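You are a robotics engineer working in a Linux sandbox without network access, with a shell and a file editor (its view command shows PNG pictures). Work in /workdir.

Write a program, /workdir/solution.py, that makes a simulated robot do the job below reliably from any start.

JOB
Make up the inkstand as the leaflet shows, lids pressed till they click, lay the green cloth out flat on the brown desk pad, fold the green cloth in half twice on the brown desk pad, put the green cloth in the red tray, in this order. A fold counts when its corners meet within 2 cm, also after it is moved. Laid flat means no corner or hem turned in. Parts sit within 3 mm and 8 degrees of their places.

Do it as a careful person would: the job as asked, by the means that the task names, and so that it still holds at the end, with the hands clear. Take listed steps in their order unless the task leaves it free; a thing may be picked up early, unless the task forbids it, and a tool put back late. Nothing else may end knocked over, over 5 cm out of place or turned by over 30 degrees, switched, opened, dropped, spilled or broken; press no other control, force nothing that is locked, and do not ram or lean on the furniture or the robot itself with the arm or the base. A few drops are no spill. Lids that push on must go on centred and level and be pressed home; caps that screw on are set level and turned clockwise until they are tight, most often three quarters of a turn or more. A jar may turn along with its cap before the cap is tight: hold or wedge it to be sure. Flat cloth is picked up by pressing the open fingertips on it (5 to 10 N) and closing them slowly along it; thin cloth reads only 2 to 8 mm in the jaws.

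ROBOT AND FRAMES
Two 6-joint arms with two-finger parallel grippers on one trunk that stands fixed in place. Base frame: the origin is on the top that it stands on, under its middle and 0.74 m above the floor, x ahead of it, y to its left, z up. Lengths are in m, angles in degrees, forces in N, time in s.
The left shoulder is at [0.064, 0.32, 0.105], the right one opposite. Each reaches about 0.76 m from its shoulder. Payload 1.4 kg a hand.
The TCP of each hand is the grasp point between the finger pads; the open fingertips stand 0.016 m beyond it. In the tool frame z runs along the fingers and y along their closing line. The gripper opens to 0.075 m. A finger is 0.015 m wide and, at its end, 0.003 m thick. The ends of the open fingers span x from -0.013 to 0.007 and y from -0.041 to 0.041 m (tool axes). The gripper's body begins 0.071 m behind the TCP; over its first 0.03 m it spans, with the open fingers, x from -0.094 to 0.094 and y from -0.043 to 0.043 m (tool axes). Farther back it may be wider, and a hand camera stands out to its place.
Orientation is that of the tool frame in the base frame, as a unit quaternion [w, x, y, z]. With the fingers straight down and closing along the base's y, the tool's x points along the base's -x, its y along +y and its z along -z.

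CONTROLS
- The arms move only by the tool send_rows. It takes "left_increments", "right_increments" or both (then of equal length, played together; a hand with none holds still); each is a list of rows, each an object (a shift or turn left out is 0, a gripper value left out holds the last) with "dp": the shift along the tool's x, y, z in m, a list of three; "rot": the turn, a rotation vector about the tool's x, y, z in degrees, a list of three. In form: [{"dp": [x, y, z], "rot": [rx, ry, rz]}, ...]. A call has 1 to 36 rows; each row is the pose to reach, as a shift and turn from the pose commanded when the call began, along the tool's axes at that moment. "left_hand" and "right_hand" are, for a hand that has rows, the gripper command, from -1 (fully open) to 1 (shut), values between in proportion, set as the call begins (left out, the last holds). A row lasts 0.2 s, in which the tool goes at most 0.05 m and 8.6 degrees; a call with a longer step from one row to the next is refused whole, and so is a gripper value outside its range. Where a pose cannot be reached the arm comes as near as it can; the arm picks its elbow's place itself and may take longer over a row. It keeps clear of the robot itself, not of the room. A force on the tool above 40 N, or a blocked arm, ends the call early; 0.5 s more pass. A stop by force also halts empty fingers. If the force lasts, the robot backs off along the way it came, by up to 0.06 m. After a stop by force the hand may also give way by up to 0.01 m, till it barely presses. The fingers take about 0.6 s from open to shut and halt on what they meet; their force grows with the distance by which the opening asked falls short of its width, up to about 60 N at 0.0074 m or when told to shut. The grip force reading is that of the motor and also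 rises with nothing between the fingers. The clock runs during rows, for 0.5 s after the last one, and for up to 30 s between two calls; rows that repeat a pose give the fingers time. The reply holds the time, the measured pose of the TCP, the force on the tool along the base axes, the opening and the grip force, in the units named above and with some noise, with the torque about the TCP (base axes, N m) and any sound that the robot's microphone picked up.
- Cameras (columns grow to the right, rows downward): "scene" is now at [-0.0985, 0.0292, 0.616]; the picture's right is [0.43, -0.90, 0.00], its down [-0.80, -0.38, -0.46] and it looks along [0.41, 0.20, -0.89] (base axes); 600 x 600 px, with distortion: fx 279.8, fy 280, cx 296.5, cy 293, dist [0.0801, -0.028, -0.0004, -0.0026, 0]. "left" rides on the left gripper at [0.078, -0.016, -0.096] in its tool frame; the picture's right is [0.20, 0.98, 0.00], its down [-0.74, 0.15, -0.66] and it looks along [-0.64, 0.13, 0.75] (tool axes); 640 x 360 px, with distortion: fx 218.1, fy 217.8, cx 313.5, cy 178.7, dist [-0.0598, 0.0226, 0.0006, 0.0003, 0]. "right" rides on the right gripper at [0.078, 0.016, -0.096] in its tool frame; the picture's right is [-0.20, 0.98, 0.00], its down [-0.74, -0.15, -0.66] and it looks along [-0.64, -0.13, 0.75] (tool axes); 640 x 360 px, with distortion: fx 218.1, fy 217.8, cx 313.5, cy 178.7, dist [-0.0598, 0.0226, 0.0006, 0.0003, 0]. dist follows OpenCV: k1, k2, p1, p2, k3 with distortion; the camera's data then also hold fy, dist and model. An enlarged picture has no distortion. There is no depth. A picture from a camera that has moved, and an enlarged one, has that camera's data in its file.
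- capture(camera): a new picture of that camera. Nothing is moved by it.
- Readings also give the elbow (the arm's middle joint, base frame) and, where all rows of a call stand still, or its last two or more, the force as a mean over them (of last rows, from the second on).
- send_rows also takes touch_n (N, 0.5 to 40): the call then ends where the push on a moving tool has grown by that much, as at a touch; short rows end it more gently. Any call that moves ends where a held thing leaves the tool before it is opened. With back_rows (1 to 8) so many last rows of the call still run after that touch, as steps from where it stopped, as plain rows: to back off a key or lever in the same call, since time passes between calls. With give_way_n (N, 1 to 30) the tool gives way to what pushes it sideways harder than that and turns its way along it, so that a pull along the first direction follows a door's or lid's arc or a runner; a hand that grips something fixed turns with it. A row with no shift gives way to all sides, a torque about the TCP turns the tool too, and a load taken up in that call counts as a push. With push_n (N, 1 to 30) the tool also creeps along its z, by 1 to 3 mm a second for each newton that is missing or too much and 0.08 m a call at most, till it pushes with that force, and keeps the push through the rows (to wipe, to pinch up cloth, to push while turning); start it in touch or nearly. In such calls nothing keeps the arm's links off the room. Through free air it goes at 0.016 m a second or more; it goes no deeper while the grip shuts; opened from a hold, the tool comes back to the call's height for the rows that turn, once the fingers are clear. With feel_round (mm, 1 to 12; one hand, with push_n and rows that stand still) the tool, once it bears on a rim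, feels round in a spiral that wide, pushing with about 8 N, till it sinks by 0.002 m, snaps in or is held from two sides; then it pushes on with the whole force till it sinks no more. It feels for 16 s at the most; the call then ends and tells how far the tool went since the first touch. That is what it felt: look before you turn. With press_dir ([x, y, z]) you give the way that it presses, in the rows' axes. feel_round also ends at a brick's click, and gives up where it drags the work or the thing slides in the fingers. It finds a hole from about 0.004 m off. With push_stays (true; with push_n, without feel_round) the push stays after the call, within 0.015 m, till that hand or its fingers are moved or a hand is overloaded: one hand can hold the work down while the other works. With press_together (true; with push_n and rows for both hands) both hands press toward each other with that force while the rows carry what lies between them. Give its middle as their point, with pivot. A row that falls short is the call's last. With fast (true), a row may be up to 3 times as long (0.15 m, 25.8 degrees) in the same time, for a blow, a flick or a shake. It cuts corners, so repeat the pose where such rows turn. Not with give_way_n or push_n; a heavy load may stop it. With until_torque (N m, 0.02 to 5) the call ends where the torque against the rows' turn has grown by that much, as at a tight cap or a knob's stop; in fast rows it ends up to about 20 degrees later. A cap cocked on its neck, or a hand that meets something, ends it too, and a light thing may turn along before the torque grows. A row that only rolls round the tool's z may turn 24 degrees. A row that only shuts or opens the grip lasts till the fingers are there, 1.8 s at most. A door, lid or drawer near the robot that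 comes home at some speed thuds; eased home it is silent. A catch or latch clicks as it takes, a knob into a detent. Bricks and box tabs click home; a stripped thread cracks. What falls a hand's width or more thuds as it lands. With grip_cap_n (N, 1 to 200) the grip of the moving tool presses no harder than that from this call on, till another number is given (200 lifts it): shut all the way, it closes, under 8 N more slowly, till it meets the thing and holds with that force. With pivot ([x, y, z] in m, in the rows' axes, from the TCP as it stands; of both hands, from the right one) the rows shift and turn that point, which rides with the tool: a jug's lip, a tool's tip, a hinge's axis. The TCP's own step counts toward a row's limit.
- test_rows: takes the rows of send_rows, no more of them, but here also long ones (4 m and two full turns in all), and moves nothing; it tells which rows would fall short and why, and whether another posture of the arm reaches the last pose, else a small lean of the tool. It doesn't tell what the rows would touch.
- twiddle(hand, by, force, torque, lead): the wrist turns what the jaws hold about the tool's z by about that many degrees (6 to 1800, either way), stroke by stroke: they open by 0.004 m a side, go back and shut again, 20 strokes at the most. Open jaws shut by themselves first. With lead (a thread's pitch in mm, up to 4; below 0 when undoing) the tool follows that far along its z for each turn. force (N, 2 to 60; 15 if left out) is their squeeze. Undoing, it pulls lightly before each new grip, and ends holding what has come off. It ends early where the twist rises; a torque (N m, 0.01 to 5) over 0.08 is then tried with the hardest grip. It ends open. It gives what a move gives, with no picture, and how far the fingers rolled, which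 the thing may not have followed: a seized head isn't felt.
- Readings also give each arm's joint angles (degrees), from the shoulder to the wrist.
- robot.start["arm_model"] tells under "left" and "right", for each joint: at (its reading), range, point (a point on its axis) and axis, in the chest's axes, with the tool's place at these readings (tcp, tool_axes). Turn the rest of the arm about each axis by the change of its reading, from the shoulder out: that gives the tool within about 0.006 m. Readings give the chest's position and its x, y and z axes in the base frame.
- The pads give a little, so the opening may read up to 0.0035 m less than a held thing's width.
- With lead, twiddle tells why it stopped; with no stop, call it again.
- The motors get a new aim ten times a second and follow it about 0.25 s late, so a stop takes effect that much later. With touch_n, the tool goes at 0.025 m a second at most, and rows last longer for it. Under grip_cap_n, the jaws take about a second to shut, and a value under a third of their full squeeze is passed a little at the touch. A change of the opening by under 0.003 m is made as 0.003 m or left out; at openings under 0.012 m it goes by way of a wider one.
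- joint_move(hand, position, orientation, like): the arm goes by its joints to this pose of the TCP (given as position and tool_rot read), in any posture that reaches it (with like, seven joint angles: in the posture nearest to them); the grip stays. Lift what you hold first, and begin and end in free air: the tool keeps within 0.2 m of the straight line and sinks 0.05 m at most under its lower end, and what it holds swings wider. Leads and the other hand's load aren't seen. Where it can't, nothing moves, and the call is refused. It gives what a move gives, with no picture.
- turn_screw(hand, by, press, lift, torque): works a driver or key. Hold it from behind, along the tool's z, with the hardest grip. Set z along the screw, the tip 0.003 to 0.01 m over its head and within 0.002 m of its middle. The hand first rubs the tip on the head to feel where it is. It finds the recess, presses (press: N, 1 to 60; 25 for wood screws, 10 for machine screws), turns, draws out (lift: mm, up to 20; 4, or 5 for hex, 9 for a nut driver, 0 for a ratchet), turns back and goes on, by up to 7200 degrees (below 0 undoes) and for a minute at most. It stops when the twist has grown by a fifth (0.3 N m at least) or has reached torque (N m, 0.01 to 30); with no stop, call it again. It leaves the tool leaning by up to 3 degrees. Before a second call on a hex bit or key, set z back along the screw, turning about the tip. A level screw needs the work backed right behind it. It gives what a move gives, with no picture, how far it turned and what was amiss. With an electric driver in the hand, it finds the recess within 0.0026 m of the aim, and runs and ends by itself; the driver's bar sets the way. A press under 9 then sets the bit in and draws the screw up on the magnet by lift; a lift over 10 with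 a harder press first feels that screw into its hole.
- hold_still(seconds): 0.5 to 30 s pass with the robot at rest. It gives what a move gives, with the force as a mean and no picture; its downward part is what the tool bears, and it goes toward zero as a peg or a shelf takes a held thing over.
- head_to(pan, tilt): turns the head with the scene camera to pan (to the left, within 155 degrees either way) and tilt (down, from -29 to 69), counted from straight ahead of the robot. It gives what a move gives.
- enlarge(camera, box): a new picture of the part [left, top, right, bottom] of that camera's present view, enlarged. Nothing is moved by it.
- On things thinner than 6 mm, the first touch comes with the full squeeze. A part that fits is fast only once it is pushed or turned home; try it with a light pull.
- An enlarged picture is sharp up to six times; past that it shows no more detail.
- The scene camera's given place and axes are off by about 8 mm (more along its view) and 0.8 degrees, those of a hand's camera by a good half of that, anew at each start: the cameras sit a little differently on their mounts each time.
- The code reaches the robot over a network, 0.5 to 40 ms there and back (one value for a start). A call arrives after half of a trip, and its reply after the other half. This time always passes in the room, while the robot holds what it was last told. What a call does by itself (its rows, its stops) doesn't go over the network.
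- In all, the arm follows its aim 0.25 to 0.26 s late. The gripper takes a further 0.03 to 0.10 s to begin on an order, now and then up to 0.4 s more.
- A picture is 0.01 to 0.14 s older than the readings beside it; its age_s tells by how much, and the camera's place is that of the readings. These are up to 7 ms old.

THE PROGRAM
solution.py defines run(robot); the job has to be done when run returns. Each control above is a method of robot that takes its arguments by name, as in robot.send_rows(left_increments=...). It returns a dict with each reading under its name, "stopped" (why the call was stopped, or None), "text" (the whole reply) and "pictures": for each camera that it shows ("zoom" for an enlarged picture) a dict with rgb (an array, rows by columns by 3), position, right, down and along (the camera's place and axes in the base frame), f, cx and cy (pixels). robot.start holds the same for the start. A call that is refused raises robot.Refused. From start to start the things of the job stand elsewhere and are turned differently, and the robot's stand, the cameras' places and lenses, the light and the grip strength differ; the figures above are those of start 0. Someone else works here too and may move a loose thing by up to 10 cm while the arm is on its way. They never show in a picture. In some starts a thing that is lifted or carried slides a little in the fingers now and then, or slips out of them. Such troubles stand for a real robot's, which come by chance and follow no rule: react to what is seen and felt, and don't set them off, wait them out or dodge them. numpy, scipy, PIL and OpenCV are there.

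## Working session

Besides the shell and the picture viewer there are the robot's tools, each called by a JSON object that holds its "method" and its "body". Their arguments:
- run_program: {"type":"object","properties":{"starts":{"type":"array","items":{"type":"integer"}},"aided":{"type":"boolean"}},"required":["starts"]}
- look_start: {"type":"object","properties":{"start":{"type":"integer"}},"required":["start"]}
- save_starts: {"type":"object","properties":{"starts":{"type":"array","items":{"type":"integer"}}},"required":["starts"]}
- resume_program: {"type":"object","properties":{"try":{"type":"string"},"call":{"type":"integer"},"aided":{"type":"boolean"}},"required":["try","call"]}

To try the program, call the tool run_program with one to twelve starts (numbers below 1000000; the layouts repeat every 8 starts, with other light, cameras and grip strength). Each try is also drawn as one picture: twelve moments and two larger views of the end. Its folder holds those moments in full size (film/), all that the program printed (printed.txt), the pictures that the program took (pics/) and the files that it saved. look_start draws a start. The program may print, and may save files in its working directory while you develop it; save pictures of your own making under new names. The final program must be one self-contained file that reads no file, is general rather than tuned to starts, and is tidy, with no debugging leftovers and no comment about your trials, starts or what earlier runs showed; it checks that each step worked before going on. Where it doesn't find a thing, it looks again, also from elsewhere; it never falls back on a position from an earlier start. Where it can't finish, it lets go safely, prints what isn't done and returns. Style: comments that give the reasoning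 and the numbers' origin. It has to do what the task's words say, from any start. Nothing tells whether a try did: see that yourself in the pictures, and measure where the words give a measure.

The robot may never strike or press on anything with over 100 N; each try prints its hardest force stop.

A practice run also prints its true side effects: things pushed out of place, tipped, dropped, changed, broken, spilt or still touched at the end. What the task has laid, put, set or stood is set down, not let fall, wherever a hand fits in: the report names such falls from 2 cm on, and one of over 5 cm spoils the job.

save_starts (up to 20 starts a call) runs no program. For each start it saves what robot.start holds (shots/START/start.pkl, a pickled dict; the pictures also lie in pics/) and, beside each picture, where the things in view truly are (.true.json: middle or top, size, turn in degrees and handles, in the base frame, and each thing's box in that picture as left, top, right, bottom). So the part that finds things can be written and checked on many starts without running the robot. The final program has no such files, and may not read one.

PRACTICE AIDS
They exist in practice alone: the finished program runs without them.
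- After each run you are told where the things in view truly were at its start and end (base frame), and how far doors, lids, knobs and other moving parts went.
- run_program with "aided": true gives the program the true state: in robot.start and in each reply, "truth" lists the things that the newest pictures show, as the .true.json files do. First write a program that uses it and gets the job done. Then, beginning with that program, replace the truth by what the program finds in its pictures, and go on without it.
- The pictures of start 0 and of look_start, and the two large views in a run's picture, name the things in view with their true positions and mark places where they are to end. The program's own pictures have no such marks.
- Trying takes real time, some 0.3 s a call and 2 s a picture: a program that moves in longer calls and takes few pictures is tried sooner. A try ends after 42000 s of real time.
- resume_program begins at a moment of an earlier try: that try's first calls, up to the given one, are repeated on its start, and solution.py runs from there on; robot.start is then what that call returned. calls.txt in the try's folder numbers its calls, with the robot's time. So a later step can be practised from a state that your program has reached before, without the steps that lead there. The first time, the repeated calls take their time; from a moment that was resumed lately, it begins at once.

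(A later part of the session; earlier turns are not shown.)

View /workdir/pics/m.png

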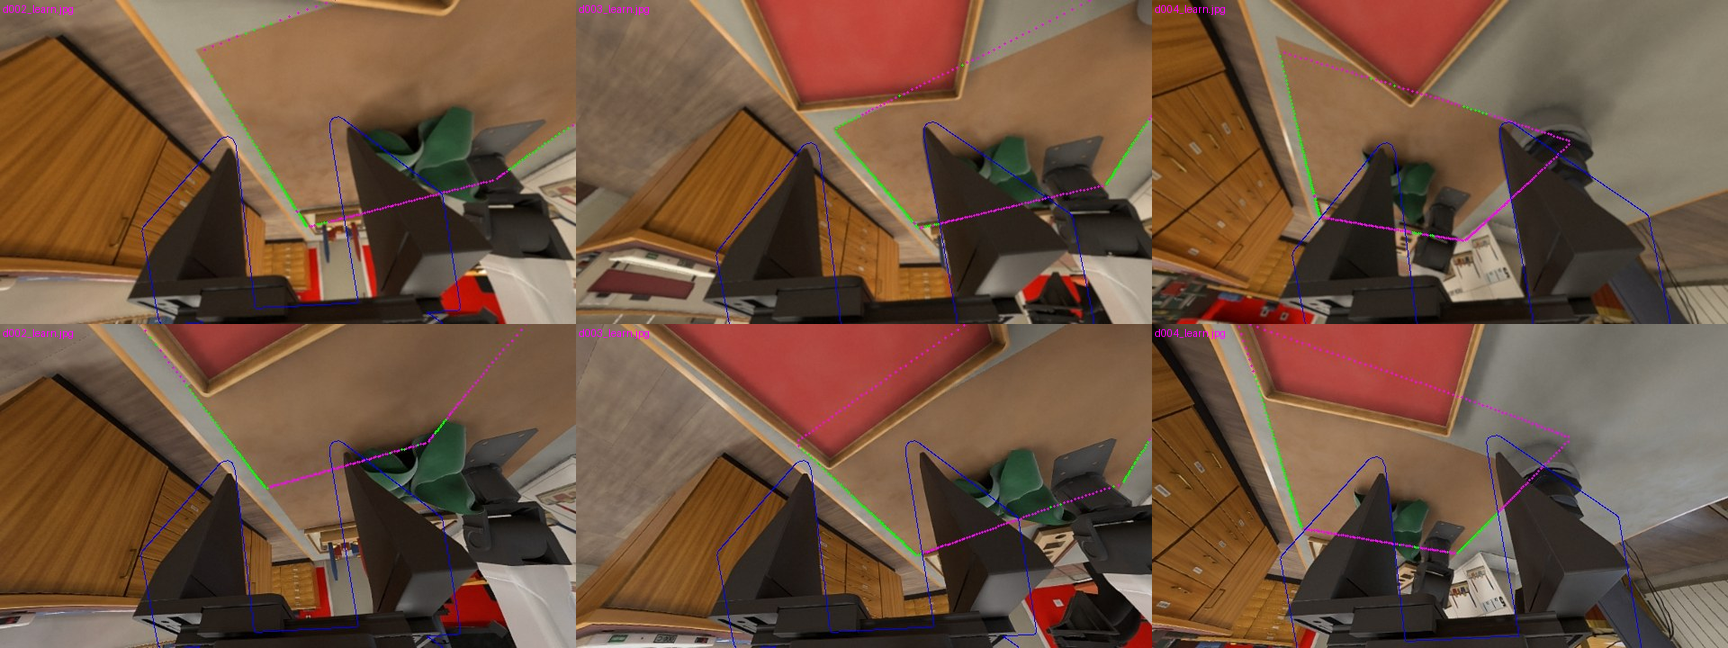

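```bash
cd /workdir && ls && wc -l src/* tools/* && cat src/a_geo.py
```

```text
__pycache__
old
pics
runs
shots
solution.py
src
start0
tools
   208 src/a_geo.py
   227 src/b_see.py
   302 src/c_rig.py
    84 src/d_cal.py
    83 src/dbg.py
    25 src/exp.py
    25 src/exp_cal.txt
    17 src/exp_release.txt
   125 src/m_cloth.py
   287 src/n_cloth.py
    17 src/x_tmp.py
     2 tools/b.sh
    45 tools/ba.py
    52 tools/base_geo.py
  1827 tools/basefits.pkl
    37 tools/common.py
     6 tools/d.sh
    22 tools/kin0.py
     5 tools/last.sh
    22 tools/lib.py
    13 tools/mont.py
     8 tools/t.py
    30 tools/tips.py
    37 tools/truecam.py
  3506 total
import copy

import cv2
import numpy as np
from scipy import ndimage
from scipy.spatial.distance import cdist
from scipy.spatial.transform import Rotation


class Trouble(Exception):
    """A step has not gone as it should."""


# ---------------------------------------------------------------- geometry

UP = np.array([0.0, 0.0, 1.0])


def rot(axis, degrees):
    c, s = np.cos(np.radians(degrees)), np.sin(np.radians(degrees))
    if axis == 'x':
        return np.array([[1, 0, 0], [0, c, -s], [0, s, c]])
    if axis == 'y':
        return np.array([[c, 0, s], [0, 1, 0], [-s, 0, c]])
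    return np.array([[c, -s, 0], [s, c, 0], [0, 0, 1]])


def turn(vector):
    return Rotation.from_rotvec(np.array(vector, float), degrees=True).as_matrix()


def turn_of(R):
    return Rotation.from_matrix(R).as_rotvec(degrees=True)


def wrap(angle, period=360.0):
    return (angle + period / 2) % period - period / 2


def length(v):
    return np.linalg.norm(v, axis=-1)


def unit(v):
    return v / np.maximum(length(v), 1e-12)[..., None]


def heading(v):
    return float(np.degrees(np.arctan2(v[1], v[0])))


def toward(degrees):
    return np.array([np.cos(np.radians(degrees)), np.sin(np.radians(degrees))])


def at(xy, z):
    """Points of the desk's plane, raised to the height z."""
    xy = np.asarray(xy, float)[..., :2]
    return np.concatenate([xy, np.broadcast_to(z, xy.shape[:-1])[..., None]], -1)


def down(yaw, pitch=0.0, roll=0.0):
    """Fingers down, the hand's camera facing the heading yaw; pitch swings the tips that way."""
    return rot('z', yaw) @ rot('y', -pitch) @ rot('x', roll) @ np.diag([-1.0, 1.0, -1.0])


def placed(points, where):
    """Points given in a thing's own axes, for the thing standing at (x, y, yaw)."""
    return np.asarray(points, float) @ rot('z', where[2]).T + [where[0], where[1], 0.0]


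# -------------------------------------------------------------- kinematics

# Link sizes and ranges as robot.start['arm_model'] gives them; its third joint does not move.
FOOT = {'left': np.array([0.06, 0.30, 0.105]), 'right': np.array([0.06, -0.30, 0.105])}
SHOULDER_OUT, UPPER_ARM, FOREARM, WRIST = 0.02, 0.264, np.array([0.245, 0.0, 0.06]), 0.074
TCP_FROM_WRIST = np.array([0.044, 0.0, 0.1663])
RANGES = np.array([[-148, 173], [-88, 118], [2, 175], [-88, 88], [2, 178], [-118, 118]], float)
ELBOW_STRAIGHT = np.degrees(np.arctan2(FOREARM[2], FOREARM[0]))
MIRROR = {'left': -1.0, 'right': 1.0}


def forward(side, q):
    """Pose (p, R) of the TCP at the joint angles q."""
    m = MIRROR[side]
    R = rot('z', m * q[0])
    p = FOOT[side] + R[:, 0] * SHOULDER_OUT
    for angle, link in ((q[1], [0, 0, UPPER_ARM]), (q[2] - 90, FOREARM), (q[3], [WRIST, 0, 0])):
        R = R @ rot('y', angle)
        p = p + R @ link
    R = R @ rot('z', m * (90 - q[4])) @ rot('x', m * q[5]) @ rot('y', 90)
    return p + R @ TCP_FROM_WRIST, R


def inverse(side, p, R):
    """Joint angles (elbow up) for a pose of the TCP; too far out, the arm is just stretched."""
    m = MIRROR[side]
    wrist = p - R @ TCP_FROM_WRIST - FOOT[side]
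    azimuth = heading(wrist)
    R = rot('z', -azimuth) @ R
    swing = np.degrees(np.arcsin(np.clip(R[1, 2], -1, 1)))
    pitch = wrap(heading([R[0, 2], -R[2, 2]]) - 90) + 90
    out = length(wrist[:2]) - SHOULDER_OUT - WRIST * np.cos(np.radians(pitch))
    up = wrist[2] + WRIST * np.sin(np.radians(pitch))
    span, fore = np.hypot(out, up), length(FOREARM)
    bend = np.arccos(np.clip((span ** 2 - UPPER_ARM ** 2 - fore ** 2) / (2 * UPPER_ARM * fore), -1, 1))
    lift = np.arccos(np.clip((span ** 2 + UPPER_ARM ** 2 - fore ** 2) / (2 * UPPER_ARM * span), -1, 1))
    shoulder, elbow = np.degrees(np.arctan2(out, up) - lift), np.degrees(bend) + ELBOW_STRAIGHT
    roll = heading(((rot('y', pitch) @ rot('z', swing)).T @ R[:, 1])[1:])
    return np.array([m * azimuth, shoulder, elbow, pitch - shoulder - elbow + 90, 90 - m * swing, m * roll])


def margin(side, p, R):
    """Degrees left to the nearest joint limit; a nearly straight elbow counts as one."""
    q = inverse(side, p, R)
    return min((q - RANGES[:, 0]).min(), (RANGES[:, 1] - q).min(), q[2] - ELBOW_STRAIGHT - 10)


def chain(a, b, n):
    """A row of n balls (x, y, z, radius) from the ball a to the ball b."""
    return np.linspace(np.asarray(a, float), np.asarray(b, float), n)


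def gap(balls, others):
    """The least distance between two sets of balls."""
    return (cdist(balls[:, :3], others[:, :3]) - balls[:, 3:] - others[:, 3]).min() if len(others) else 1.0


def hand_balls(side, p, R, opening):
    """Balls that fill the gripper and its camera, laid over their pictures from the head."""
    camera_y, jaw = MIRROR[side] * 0.016, opening / 2
    balls = [chain([0.078, camera_y, -0.096, 0.020], [0.078, camera_y, -0.096, 0.020], 1),
             chain([0.055, camera_y, -0.108, 0.010], [0.0, 0.0, -0.135, 0.010], 4),
             chain([-0.044, 0, -0.115, 0.036], [-0.044, 0, -0.175, 0.042], 3)]
    for s in (-1, 1):
        balls += [chain([-0.005, s * 0.028, -0.086, 0.017], [-0.080, s * 0.028, -0.086, 0.017], 5),
                  chain([0.001, s * (jaw + 0.003), 0.004, 0.005], [-0.004, s * (jaw + 0.014), -0.055, 0.014], 6),
                  chain([-0.012, s * (jaw + 0.003), -0.016, 0.004], [-0.045, s * (jaw + 0.008), -0.062, 0.010], 4)]
    balls = np.concatenate(balls)
    return np.c_[balls[:, :3] @ R.T + p, balls[:, 3]]


def link_balls(side, p, R):
    """Balls that fill an arm: first its foot and upper arm, then its forearm and wrist.

    They are as wide as the room that the robot keeps clear of itself, as test_rows tells it.
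    """
    q, (x, y, _) = inverse(side, p, R), FOOT[side]
    plane = rot('z', MIRROR[side] * q[0])
    shoulder = FOOT[side] + plane[:, 0] * SHOULDER_OUT
    elbow = shoulder + plane @ rot('y', q[1]) @ [0, 0, UPPER_ARM]
    wrist = elbow + plane @ rot('y', q[1] + q[2] - 90) @ FOREARM
    return (np.r_[chain([x, y - 0.075, 0.03, 0.043], [x, y + 0.075, 0.03, 0.043], 7),
                  chain([x, y, 0.02, 0.06], [x, y, 0.08, 0.064], 3), chain([*shoulder, 0.046], [*elbow, 0.040], 9)],
            np.r_[chain([*elbow, 0.062], [*wrist, 0.056], 8),
                  chain([*wrist, 0.056], [*(p - R @ TCP_FROM_WRIST), 0.056], 3)])


# ----------------------------------------------------------- least squares

def jacobian(function, x, steps):
    base = function(x)
    return base, np.stack([(function(x + step) - base) / step.sum() for step in np.diag(steps)], -1)


class Estimate:
    """Named groups of unknowns with priors, fitted to all observations by robust Gauss-Newton."""

    def __init__(self):
        self.slots, self.terms = {}, []
        self.x, self.prior, self.sd, self.cov = np.zeros(0), np.zeros(0), np.zeros(0), np.zeros((0, 0))

    def add(self, name, value, sd):
        old, sd = len(self.x), np.asarray(sd, float)
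        value = np.broadcast_to(value, sd.shape)
        self.slots[name] = np.arange(old, old + len(sd))
        self.x, self.prior, self.sd = np.r_[self.x, value], np.r_[self.prior, value], np.r_[self.sd, sd]
        cov = np.diag(self.sd ** 2)
        cov[:old, :old] = self.cov
        self.cov = cov

    def __getitem__(self, name):
        return self.x[self.slots[name]]

    def index(self, names):
        return np.concatenate([self.slots[name] for name in names])

    def belief(self, names):
        i = self.index(names)
        return self.x[i], self.cov[np.ix_(i, i)]

    def observe(self, names, residual):
        """Take in one more observation; residual gives its misfit in standard deviations."""
        self.terms.append((self.index(names), residual))
        for _ in range(12):
            H, g = np.diag(self.sd ** -2), (self.x - self.prior) * self.sd ** -2
            for i, term in self.terms:
                r, J = jacobian(term, self.x[i], self.sd[i] * 1e-3)
                weight = 1 / (1 + (r / max(1.5, 2 * np.median(np.abs(r)))) ** 2)
                H[np.ix_(i, i)] += J.T @ (J * weight[:, None])
                g[i] += J.T @ (r * weight)
            self.cov = np.linalg.inv(H)
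            step = self.cov @ g
            self.x = self.x - step
            if np.abs(step / self.sd).max() < 0.01:
                break
```

```bash
cd /workdir && cat src/b_see.py src/d_cal.py src/x_tmp.py
```

```text
# ---------------------------------------------------------------- pictures

class View:
    """A picture with its camera; the columns of R are the picture's right, down and along."""

    def __init__(self, picture):
        self.rgb = np.asarray(picture['rgb'], np.float32)
        self.size = np.array(self.rgb.shape[1::-1])
        u, _, v = np.linalg.svd(np.array([picture['right'], picture['down'], picture['along']], float).T)
        self.p, self.R = np.array(picture['position'], float), u @ v
        self.f = np.array([picture['f'], picture.get('fy', picture['f'])], float)
        self.c = np.array([picture['cx'], picture['cy']], float) - 0.5  # count from pixel centres
        self.dist = np.array(picture.get('dist', np.zeros(5)), float)
        self.lens = np.zeros(3)  # errors of the given lens data: scale, and centre in radians

    def moved(self, p, R, lens=None):
        view = copy.copy(self)
        view.p, view.R, view.lens = p, R, self.lens if lens is None else lens
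        return view

    def pixels(self, D):
        """Pixels of points that are given in the camera's own axes."""
        xy = D[..., :2] / np.maximum(D[..., 2:], 0.005) * (1 + self.lens[0]) + self.lens[1:]
        if self.dist.any():
            k1, k2, p1, p2, _ = self.dist
            x, y = xy[..., 0], xy[..., 1]
            r2 = np.minimum(x * x + y * y, 3.5)  # the polynomial holds only within the picture
            s = 1 + k1 * r2 + k2 * r2 * r2
            xy = np.stack([x * s + 2 * p1 * x * y + p2 * (r2 + 2 * x * x),
                           y * s + p1 * (r2 + 2 * y * y) + 2 * p2 * x * y], -1)
        return xy * self.f + self.c

    def project(self, points):
        return self.pixels((np.asarray(points, float) - self.p) @ self.R)

    def rays(self, uv):
        uv = np.asarray(uv, float)
        D = at((uv - self.c) / self.f, 1.0)
        for _ in range(8 if self.dist.any() else 2):
            D[..., :2] += (uv - self.pixels(D)) / self.f
        return unit(D) @ self.R.T

    def on_level(self, uv, z):
        """Where the rays through these pixels come down to the height z."""
        d = self.rays(uv)
        return self.p + d * ((z - self.p[2]) / np.minimum(d[..., 2], -1e-3))[..., None]

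    def inside(self, uv, border=3):
        return ((uv > border) & (uv < self.size - 1 - border)).all(-1)


def sample(image, uv):
    """Bilinear lookup of an image at an array of pixels."""
    flat = np.clip(np.asarray(uv, np.float32).reshape(-1, 2), -1e4, 1e4)
    table = np.pad(flat, ((0, -len(flat) % 1024), (0, 0))).reshape(-1, 1024, 2)
    out = cv2.remap(image, table, None, cv2.INTER_LINEAR, borderMode=cv2.BORDER_REPLICATE)
    return out.reshape((-1,) + image.shape[2:])[:len(flat)].reshape(np.shape(uv)[:-1] + image.shape[2:])


def blur(image, sigma):
    return cv2.GaussianBlur(np.asarray(image, np.float32), (0, 0), sigma)


class Plan:
    """A grid over the desk; the first index runs along x, the second along y."""

    def __init__(self, low, high, cell):
        self.low, self.cell = np.array(low, float), cell
        self.xy = np.stack(np.meshgrid(*(np.arange(a, b, cell) for a, b in zip(low, high)), indexing='ij'), -1)

    def picture(self, view, z):
        """The level z as the view shows it, seen from straight above, and which cells are in view."""
        uv = view.project(at(self.xy, z))
        return sample(view.rgb, uv), view.inside(uv)

    def pixel(self, xy):
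        return ((np.asarray(xy)[..., :2] - self.low) / self.cell)[..., ::-1]

    def place(self, pixel):
        return np.asarray(pixel, float)[..., ::-1] * self.cell + self.low


# An outline is an array (n, 2, 3) of edge elements: a point and one a hair further along the edge.
# Seen from above, the surface that the outline belongs to lies on its left.

def segment(a, b, n):
    a, b = np.asarray(a, float), np.asarray(b, float)
    points = a + (b - a) * ((np.arange(n) + 1) / (n + 1))[:, None]
    return np.stack([points, points + unit(b - a) * 1e-4], 1)


def polygon(corners, n):
    return np.concatenate([segment(a, b, n) for a, b in zip(corners, np.roll(corners, -1, 0))])


def rectangle(x, y, z, size_x, size_y):
    return at(np.array([[-1, -1], [1, -1], [1, 1], [-1, 1]]) * [size_x / 2, size_y / 2] + [x, y], z)


def arc(x, y, z, radius, n, start=0.0, sweep=360.0):
    a = np.radians(start + sweep * (np.arange(n) + 0.5) / n)[:, None] + np.sign(sweep) * np.array([0, 1e-3])
    return at(np.stack([x + radius * np.cos(a), y + radius * np.sin(a)], -1), z)


def normals(elements):
    """Unit vectors toward the left of edge elements in a picture."""
    t = unit(elements[..., 1, :] - elements[..., 0, :])
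    return np.stack([t[..., 1], -t[..., 0]], -1)


def contrast(change, tint):
    """A change of colour as one number: along the tint, or its size where no tint is expected."""
    return length(change) if tint is None else (change * tint).sum(-1)


def find_edges(view, elements, tint, reach, least):
    """Search across each element for its edge: the points, their normals and which were found."""
    n = normals(elements)
    s = np.arange(-reach - 1.5, reach + 1.51, 0.5)
    lines = elements[:, 0, None] + n[:, None] * s[:, None]
    along = n[:, None, ::-1] * [1, -1]
    # Lens blur mixes light, not grey values, so edges are located in squared values; the
    # logarithm then makes their strength independent of shadow and exposure.
    light = np.mean([sample(view.rgb, lines + k * along) for k in (-2, -1, 0, 1, 2)], 0) ** 2 + 100
    light = ndimage.gaussian_filter1d(light, 1.5, axis=1, mode='nearest')
    level = ndimage.uniform_filter1d(light, 41, axis=1, mode='nearest')
    rise = contrast((light[:, 2:] - light[:, :-2]) / (2 * level[:, 1:-1]), None if tint is None else tint[..., None, :])
    s = s[1:-1]
    peak = np.zeros_like(rise)
    peak[:, 1:-1] = np.where((rise[:, 1:-1] >= rise[:, 2:]) & (rise[:, 1:-1] >= rise[:, :-2]), rise[:, 1:-1], 0)
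    k = np.clip(np.argmax(peak * np.exp(-(s / reach) ** 2), 1), 1, len(s) - 2)
    i = np.arange(len(k))
    a, b, c = rise[i, k - 1], rise[i, k], rise[i, k + 1]
    offset = s[k] + 0.5 * np.clip(0.5 * (a - c) / np.minimum(a - 2 * b + c, -1e-9), -1, 1)
    points = elements[:, 0] + n * offset[:, None]
    return points, n, (peak[i, k] > least) & view.inside(points)


class EdgeFit:
    """Lays an outline that depends on some unknowns onto the edges of a picture.

    outline(x) gives the edge elements in pixels; x0 and cov say what is known of x beforehand.
    hidden is an image that is 1 where something else is known to be in front.
    """

    def __init__(self, view, outline, x0, cov, tint=None, hidden=None, strong=0.15):
        self.view, self.outline, self.tint, self.strong = view, outline, tint, strong
        self.hidden = np.zeros(view.rgb.shape[:2], np.float32) if hidden is None else hidden
        values, vectors = np.linalg.eigh(cov)
        self.x0, self.root = np.array(x0, float), vectors * np.sqrt(np.maximum(values, 1e-18))
        z = self.search()
        for reach in (6.0, 3.5, 2.5, 2.5):
            z = self.refine(z, reach)
        self.x, self.surprise = self.x0 + self.root @ z, float(length(z))
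        self.found &= np.abs(self.misfit(self.x, True)) < 1.0
        self.count = int(self.found.sum())
        self.share = self.count / max(self.visible(outline(self.x)[:, 0]).sum(), 1)

    def visible(self, uv):
        return self.view.inside(uv) & (sample(self.hidden, uv) < 0.5)

    def search(self):
        """Random search from coarse to fine, in units of the prior's standard deviations."""
        rng = np.random.default_rng(0)
        z, scale = np.zeros(len(self.x0)), 1.3
        while True:
            elements, J = jacobian(lambda w: self.outline(self.x0 + self.root @ w), z, np.full(len(z), 0.01))
            near = np.flatnonzero(self.view.inside(elements[:, 0], -40))
            if len(near) < 8:
                return z
            near = near[::1 + len(near) // 160]
            elements, J = elements[near], J[near, 0]
            spread = scale * np.median(np.sqrt((J ** 2).sum((1, 2))))
            if spread < 2.5:
                return z
            soft = min(max(spread / 7, 1.0), 8.0)
            image, across = np.log(blur(self.view.rgb, soft) + 10), normals(elements) * 1.5 * soft
            tries = z + scale * rng.normal(size=(2500, len(z))) * (np.arange(2500) > 0)[:, None]
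            uv = elements[:, 0] + ((tries - z) @ J.reshape(-1, len(z)).T).reshape(len(tries), -1, 2)
            tint = self.tint if self.tint is None or self.tint.ndim == 1 else self.tint[near]
            rise = np.tanh(contrast(sample(image, uv + across) - sample(image, uv - across), tint) / self.strong)
            seen = self.visible(uv)
            score = (rise * seen).sum(1) / np.maximum(seen.sum(1), 0.8 * np.median(seen.sum(1)) + 1)
            # Keep only the part of the step that shows in the picture.
            flat, best = J.reshape(-1, len(z)), tries[score.argmax()]
            z = np.linalg.solve(flat.T @ flat + np.eye(len(z)) * len(flat) * (soft / 8) ** 2, flat.T @ (flat @ best))
            scale *= 0.45

    def refine(self, z, reach):
        elements = self.outline(self.x0 + self.root @ z)
        self.points, self.across, self.found = find_edges(self.view, elements, self.tint, reach, self.strong / 10)
        self.found &= self.visible(self.points)
        for _ in range(3):
            r, J = jacobian(lambda w: self.misfit(self.x0 + self.root @ w), z, np.full(len(z), 0.001))
            weight = 1 / (1 + (r / (reach / 5)) ** 2) / 0.5 ** 2  # an edge is good to half a pixel
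            self.information = J.T @ (J * weight[:, None]) + np.eye(len(z))
            z = z - np.linalg.solve(self.information, J.T @ (r * weight) + z)
        return z

    def misfit(self, x, everywhere=False):
        """Pixels between the outline and the edges found."""
        r = ((self.outline(x)[:, 0] - self.points) * self.across).sum(1)
        return r if everywhere else r[self.found]


def locate(view, outline, z, tint, strong, plan, yaws):
    """Search a plan for a level outline at the height z: its (x, y, yaw) and a score up to 1."""
    image, seen = plan.picture(view, z)
    image = contrast(np.log(blur(image, 1.0) + 10), tint).astype(np.float32)
    slope = np.dstack(np.gradient(image)) * 3 / strong
    size = np.maximum(length(slope), 1e-6)
    slope = (slope * (np.tanh(size) / size * seen)[..., None]).astype(np.float32)
    half = int(length(outline[:, 0, :2]).max() / plan.cell) + 2
    slope = np.pad(slope, ((half, half), (half, half), (0, 0)))
    best = (-1.0, None)
    for yaw in yaws:
        turned = placed(outline, (0, 0, yaw))[..., :2]
        cells = np.round(turned[:, 0] / plan.cell).astype(int) + half
        kernel = np.zeros((2 * half + 1, 2 * half + 1, 2), np.float32)
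        np.add.at(kernel, (cells[:, 0], cells[:, 1]), -normals(turned) / len(cells))
        score = cv2.matchTemplate(slope, kernel, cv2.TM_CCORR)
        cell = np.unravel_index(score.argmax(), score.shape)
        if score[cell] > best[0]:
            best = (float(score[cell]), np.r_[plan.xy[cell], yaw])
    return best[1], best[0]


# ------------------------------------------------------------ calibration

DESK = Plan((-0.10, -0.42), (0.50, 0.82), 0.004)  # all of the desk that lies before the arms
PAD_SIDE = 0.42
PAD_OUTLINE = polygon(rectangle(0, 0, 0.0003, PAD_SIDE, PAD_SIDE), 70)
BROWN = np.array([1.0, -0.6, -0.4])  # the pad against the grey desk, in logarithms of red, green, blue


def find_fingertips(shown, gone, local):
    """Pixels of the two open fingertips: what is dark in one picture and not in the other."""
    a, b = (blur(view.rgb[..., 0], 0.8) ** 2 + 1 for view in (shown, gone))
    b *= np.median(a / b)
    dark = a < 0.35 * b
    if dark.sum() < 500:
        return None
    cover = cv2.resize((b - a) / np.maximum(b - np.median(a[dark]), 900), None, fx=3, fy=3, interpolation=cv2.INTER_CUBIC)
    labels, count = ndimage.label(ndimage.binary_opening(cover > 0.5, iterations=3))
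    if count < 2:
        return None
    tips = []
    for label in 1 + np.argsort(np.bincount(labels.ravel())[1:])[-2:]:
        rays = local.rays((np.argwhere(labels == label)[:, ::-1] + 0.5) / 3 - 0.5)
        points = local.p - rays * (local.p[0] / rays[:, :1])  # on the plane of the two fingers
        end = points[:, 2].max()
        tips.append([0.0, points[points[:, 2] > end - 0.0015, 1].mean(), end])
    tips = np.array(sorted(tips, key=lambda tip: tip[1]))
    plausible = abs(tips[0, 2] - tips[1, 2]) < 0.003 and 0.06 < tips[1, 1] - tips[0, 1] < 0.1
    return local.project(tips) if plausible else None


def learn_fingertips(arm):
    """Tie the hand's camera to its fingers. The hand must be open over a bright, plain ground."""
    around = np.array([[x, y, z] for x in (-0.004, 0.016) for y in (-0.052, 0.052) for z in (0.0, 0.03)])
    arm.grip(FULL_OPENING)
    shown = arm.look(around)
    arm.grip(0.004)
    gone = arm.look(around)
    arm.grip(FULL_OPENING)
    pixels = find_fingertips(shown, gone, arm.from_tool(shown))
    if pixels is None:
        return False
    # Where a finger's outline ends, measured against cameras calibrated by turning the wrist.
    tips = np.array([[0.0056, s * (shown.width / 2 + 0.00155), TIP] for s in (-1, 1)])
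    arm.rig.model.observe(arm.unknowns[1:], lambda x: (arm.from_tool(shown, x).project(tips) - pixels).ravel() / 0.5)
    return True


def learn_from(arm, marks):
    """Fit the arm's errors to one more picture of things of known shape; marks: (name, outline, tint, strong)."""
    model, view = arm.rig.model, arm.look()
    play = 'play %d' % len(model.slots)
    model.add(play, 0.0, PLAY_SD)
    used = False
    for name, outline, tint, strong in marks:
        names = arm.unknowns + [play, name]
        fit = EdgeFit(view, lambda x, o=outline: arm.camera(view, x).project(placed(o, x[27:])),
                      *model.belief(names), tint, arm.fingers_in(view), strong)
        DEBUG_FIT('learn ' + name, fit)
        if fit.count >= 40 and fit.share > 0.45 and fit.surprise < 7:
            model.observe(names, lambda x, f=fit: f.misfit(x) / 0.5)
            used = True
    return used


def learn_pad(rig):
    """Find the desk pad from the head and fit the head camera to its square."""
    where, score = locate(rig.look(), PAD_OUTLINE, 0.0, BROWN, 0.15, DESK, np.arange(-45, 45, 1.5))
    if score < 0.25:
        return False
    view = rig.look(placed(rectangle(0, 0, 0, PAD_SIDE, PAD_SIDE), where), 12)
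    sd = [0.015, 0.015, 2.0]
    fit = EdgeFit(view, lambda x: rig.head_camera(view, x).project(placed(PAD_OUTLINE, x[9:])),
                  np.r_[np.zeros(9), where], np.diag(np.r_[HEAD_CAMERA_SD, sd] ** 2), BROWN)
    DEBUG_FIT('pad %.2f' % score, fit)
    if fit.share < 0.5:
        return False
    rig.model.add('pad', where, sd)
    rig.model.observe(['head camera', 'pad'], lambda x: fit.misfit(x) / 0.5)
    return True


PAD_MARK = ('pad', PAD_OUTLINE, BROWN, 0.15)


def calibrate(rig):
    L, R = rig.left, rig.right
    rig.turn_head(30, 60)
    learn_pad(rig)
    R.swing([0.36, -0.03, 0.17], down(50, 25))
    R.swing([0.33, 0.03, 0.12], down(85, 15))
    learn_fingertips(R)
    for p, o in [([0.33, 0.03, 0.12], (85, 15)), ([0.30, -0.06, 0.15], (70, 5)), ([0.20, -0.04, 0.15], (120, 5)), ([0.28, 0.04, 0.14], (10, 5, 15)), ([0.32, 0.06, 0.22], (60, 30)), ([0.34, 0.16, 0.12], (60, 30)), ([0.33, -0.05, 0.10], (140, 0, -15))]:
        R.swing(p, down(*o)); learn_from(R, [PAD_MARK])
    R.swing([0.38, -0.25, 0.15], down(10, 10))
    L.swing([0.2, 0.55, 0.2], down(20, 25))
    L.swing([0.33, 0.33, 0.2], down(0, 25))
    L.swing([0.33, 0.28, 0.12], down(-85))
    learn_fingertips(L)
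    for p, o in [([0.33, 0.28, 0.12], (-85, 0)), ([0.31, 0.12, 0.13], (-45, 5)), ([0.28, 0.22, 0.16], (0, 5)), ([0.31, 0.33, 0.15], (45, 5)), ([0.18, 0.10, 0.14], (-100, 10))]:
        L.swing(p, down(*o)); learn_from(L, [PAD_MARK])
    L.swing([0.33, 0.33, 0.2], down(0, 25))
```

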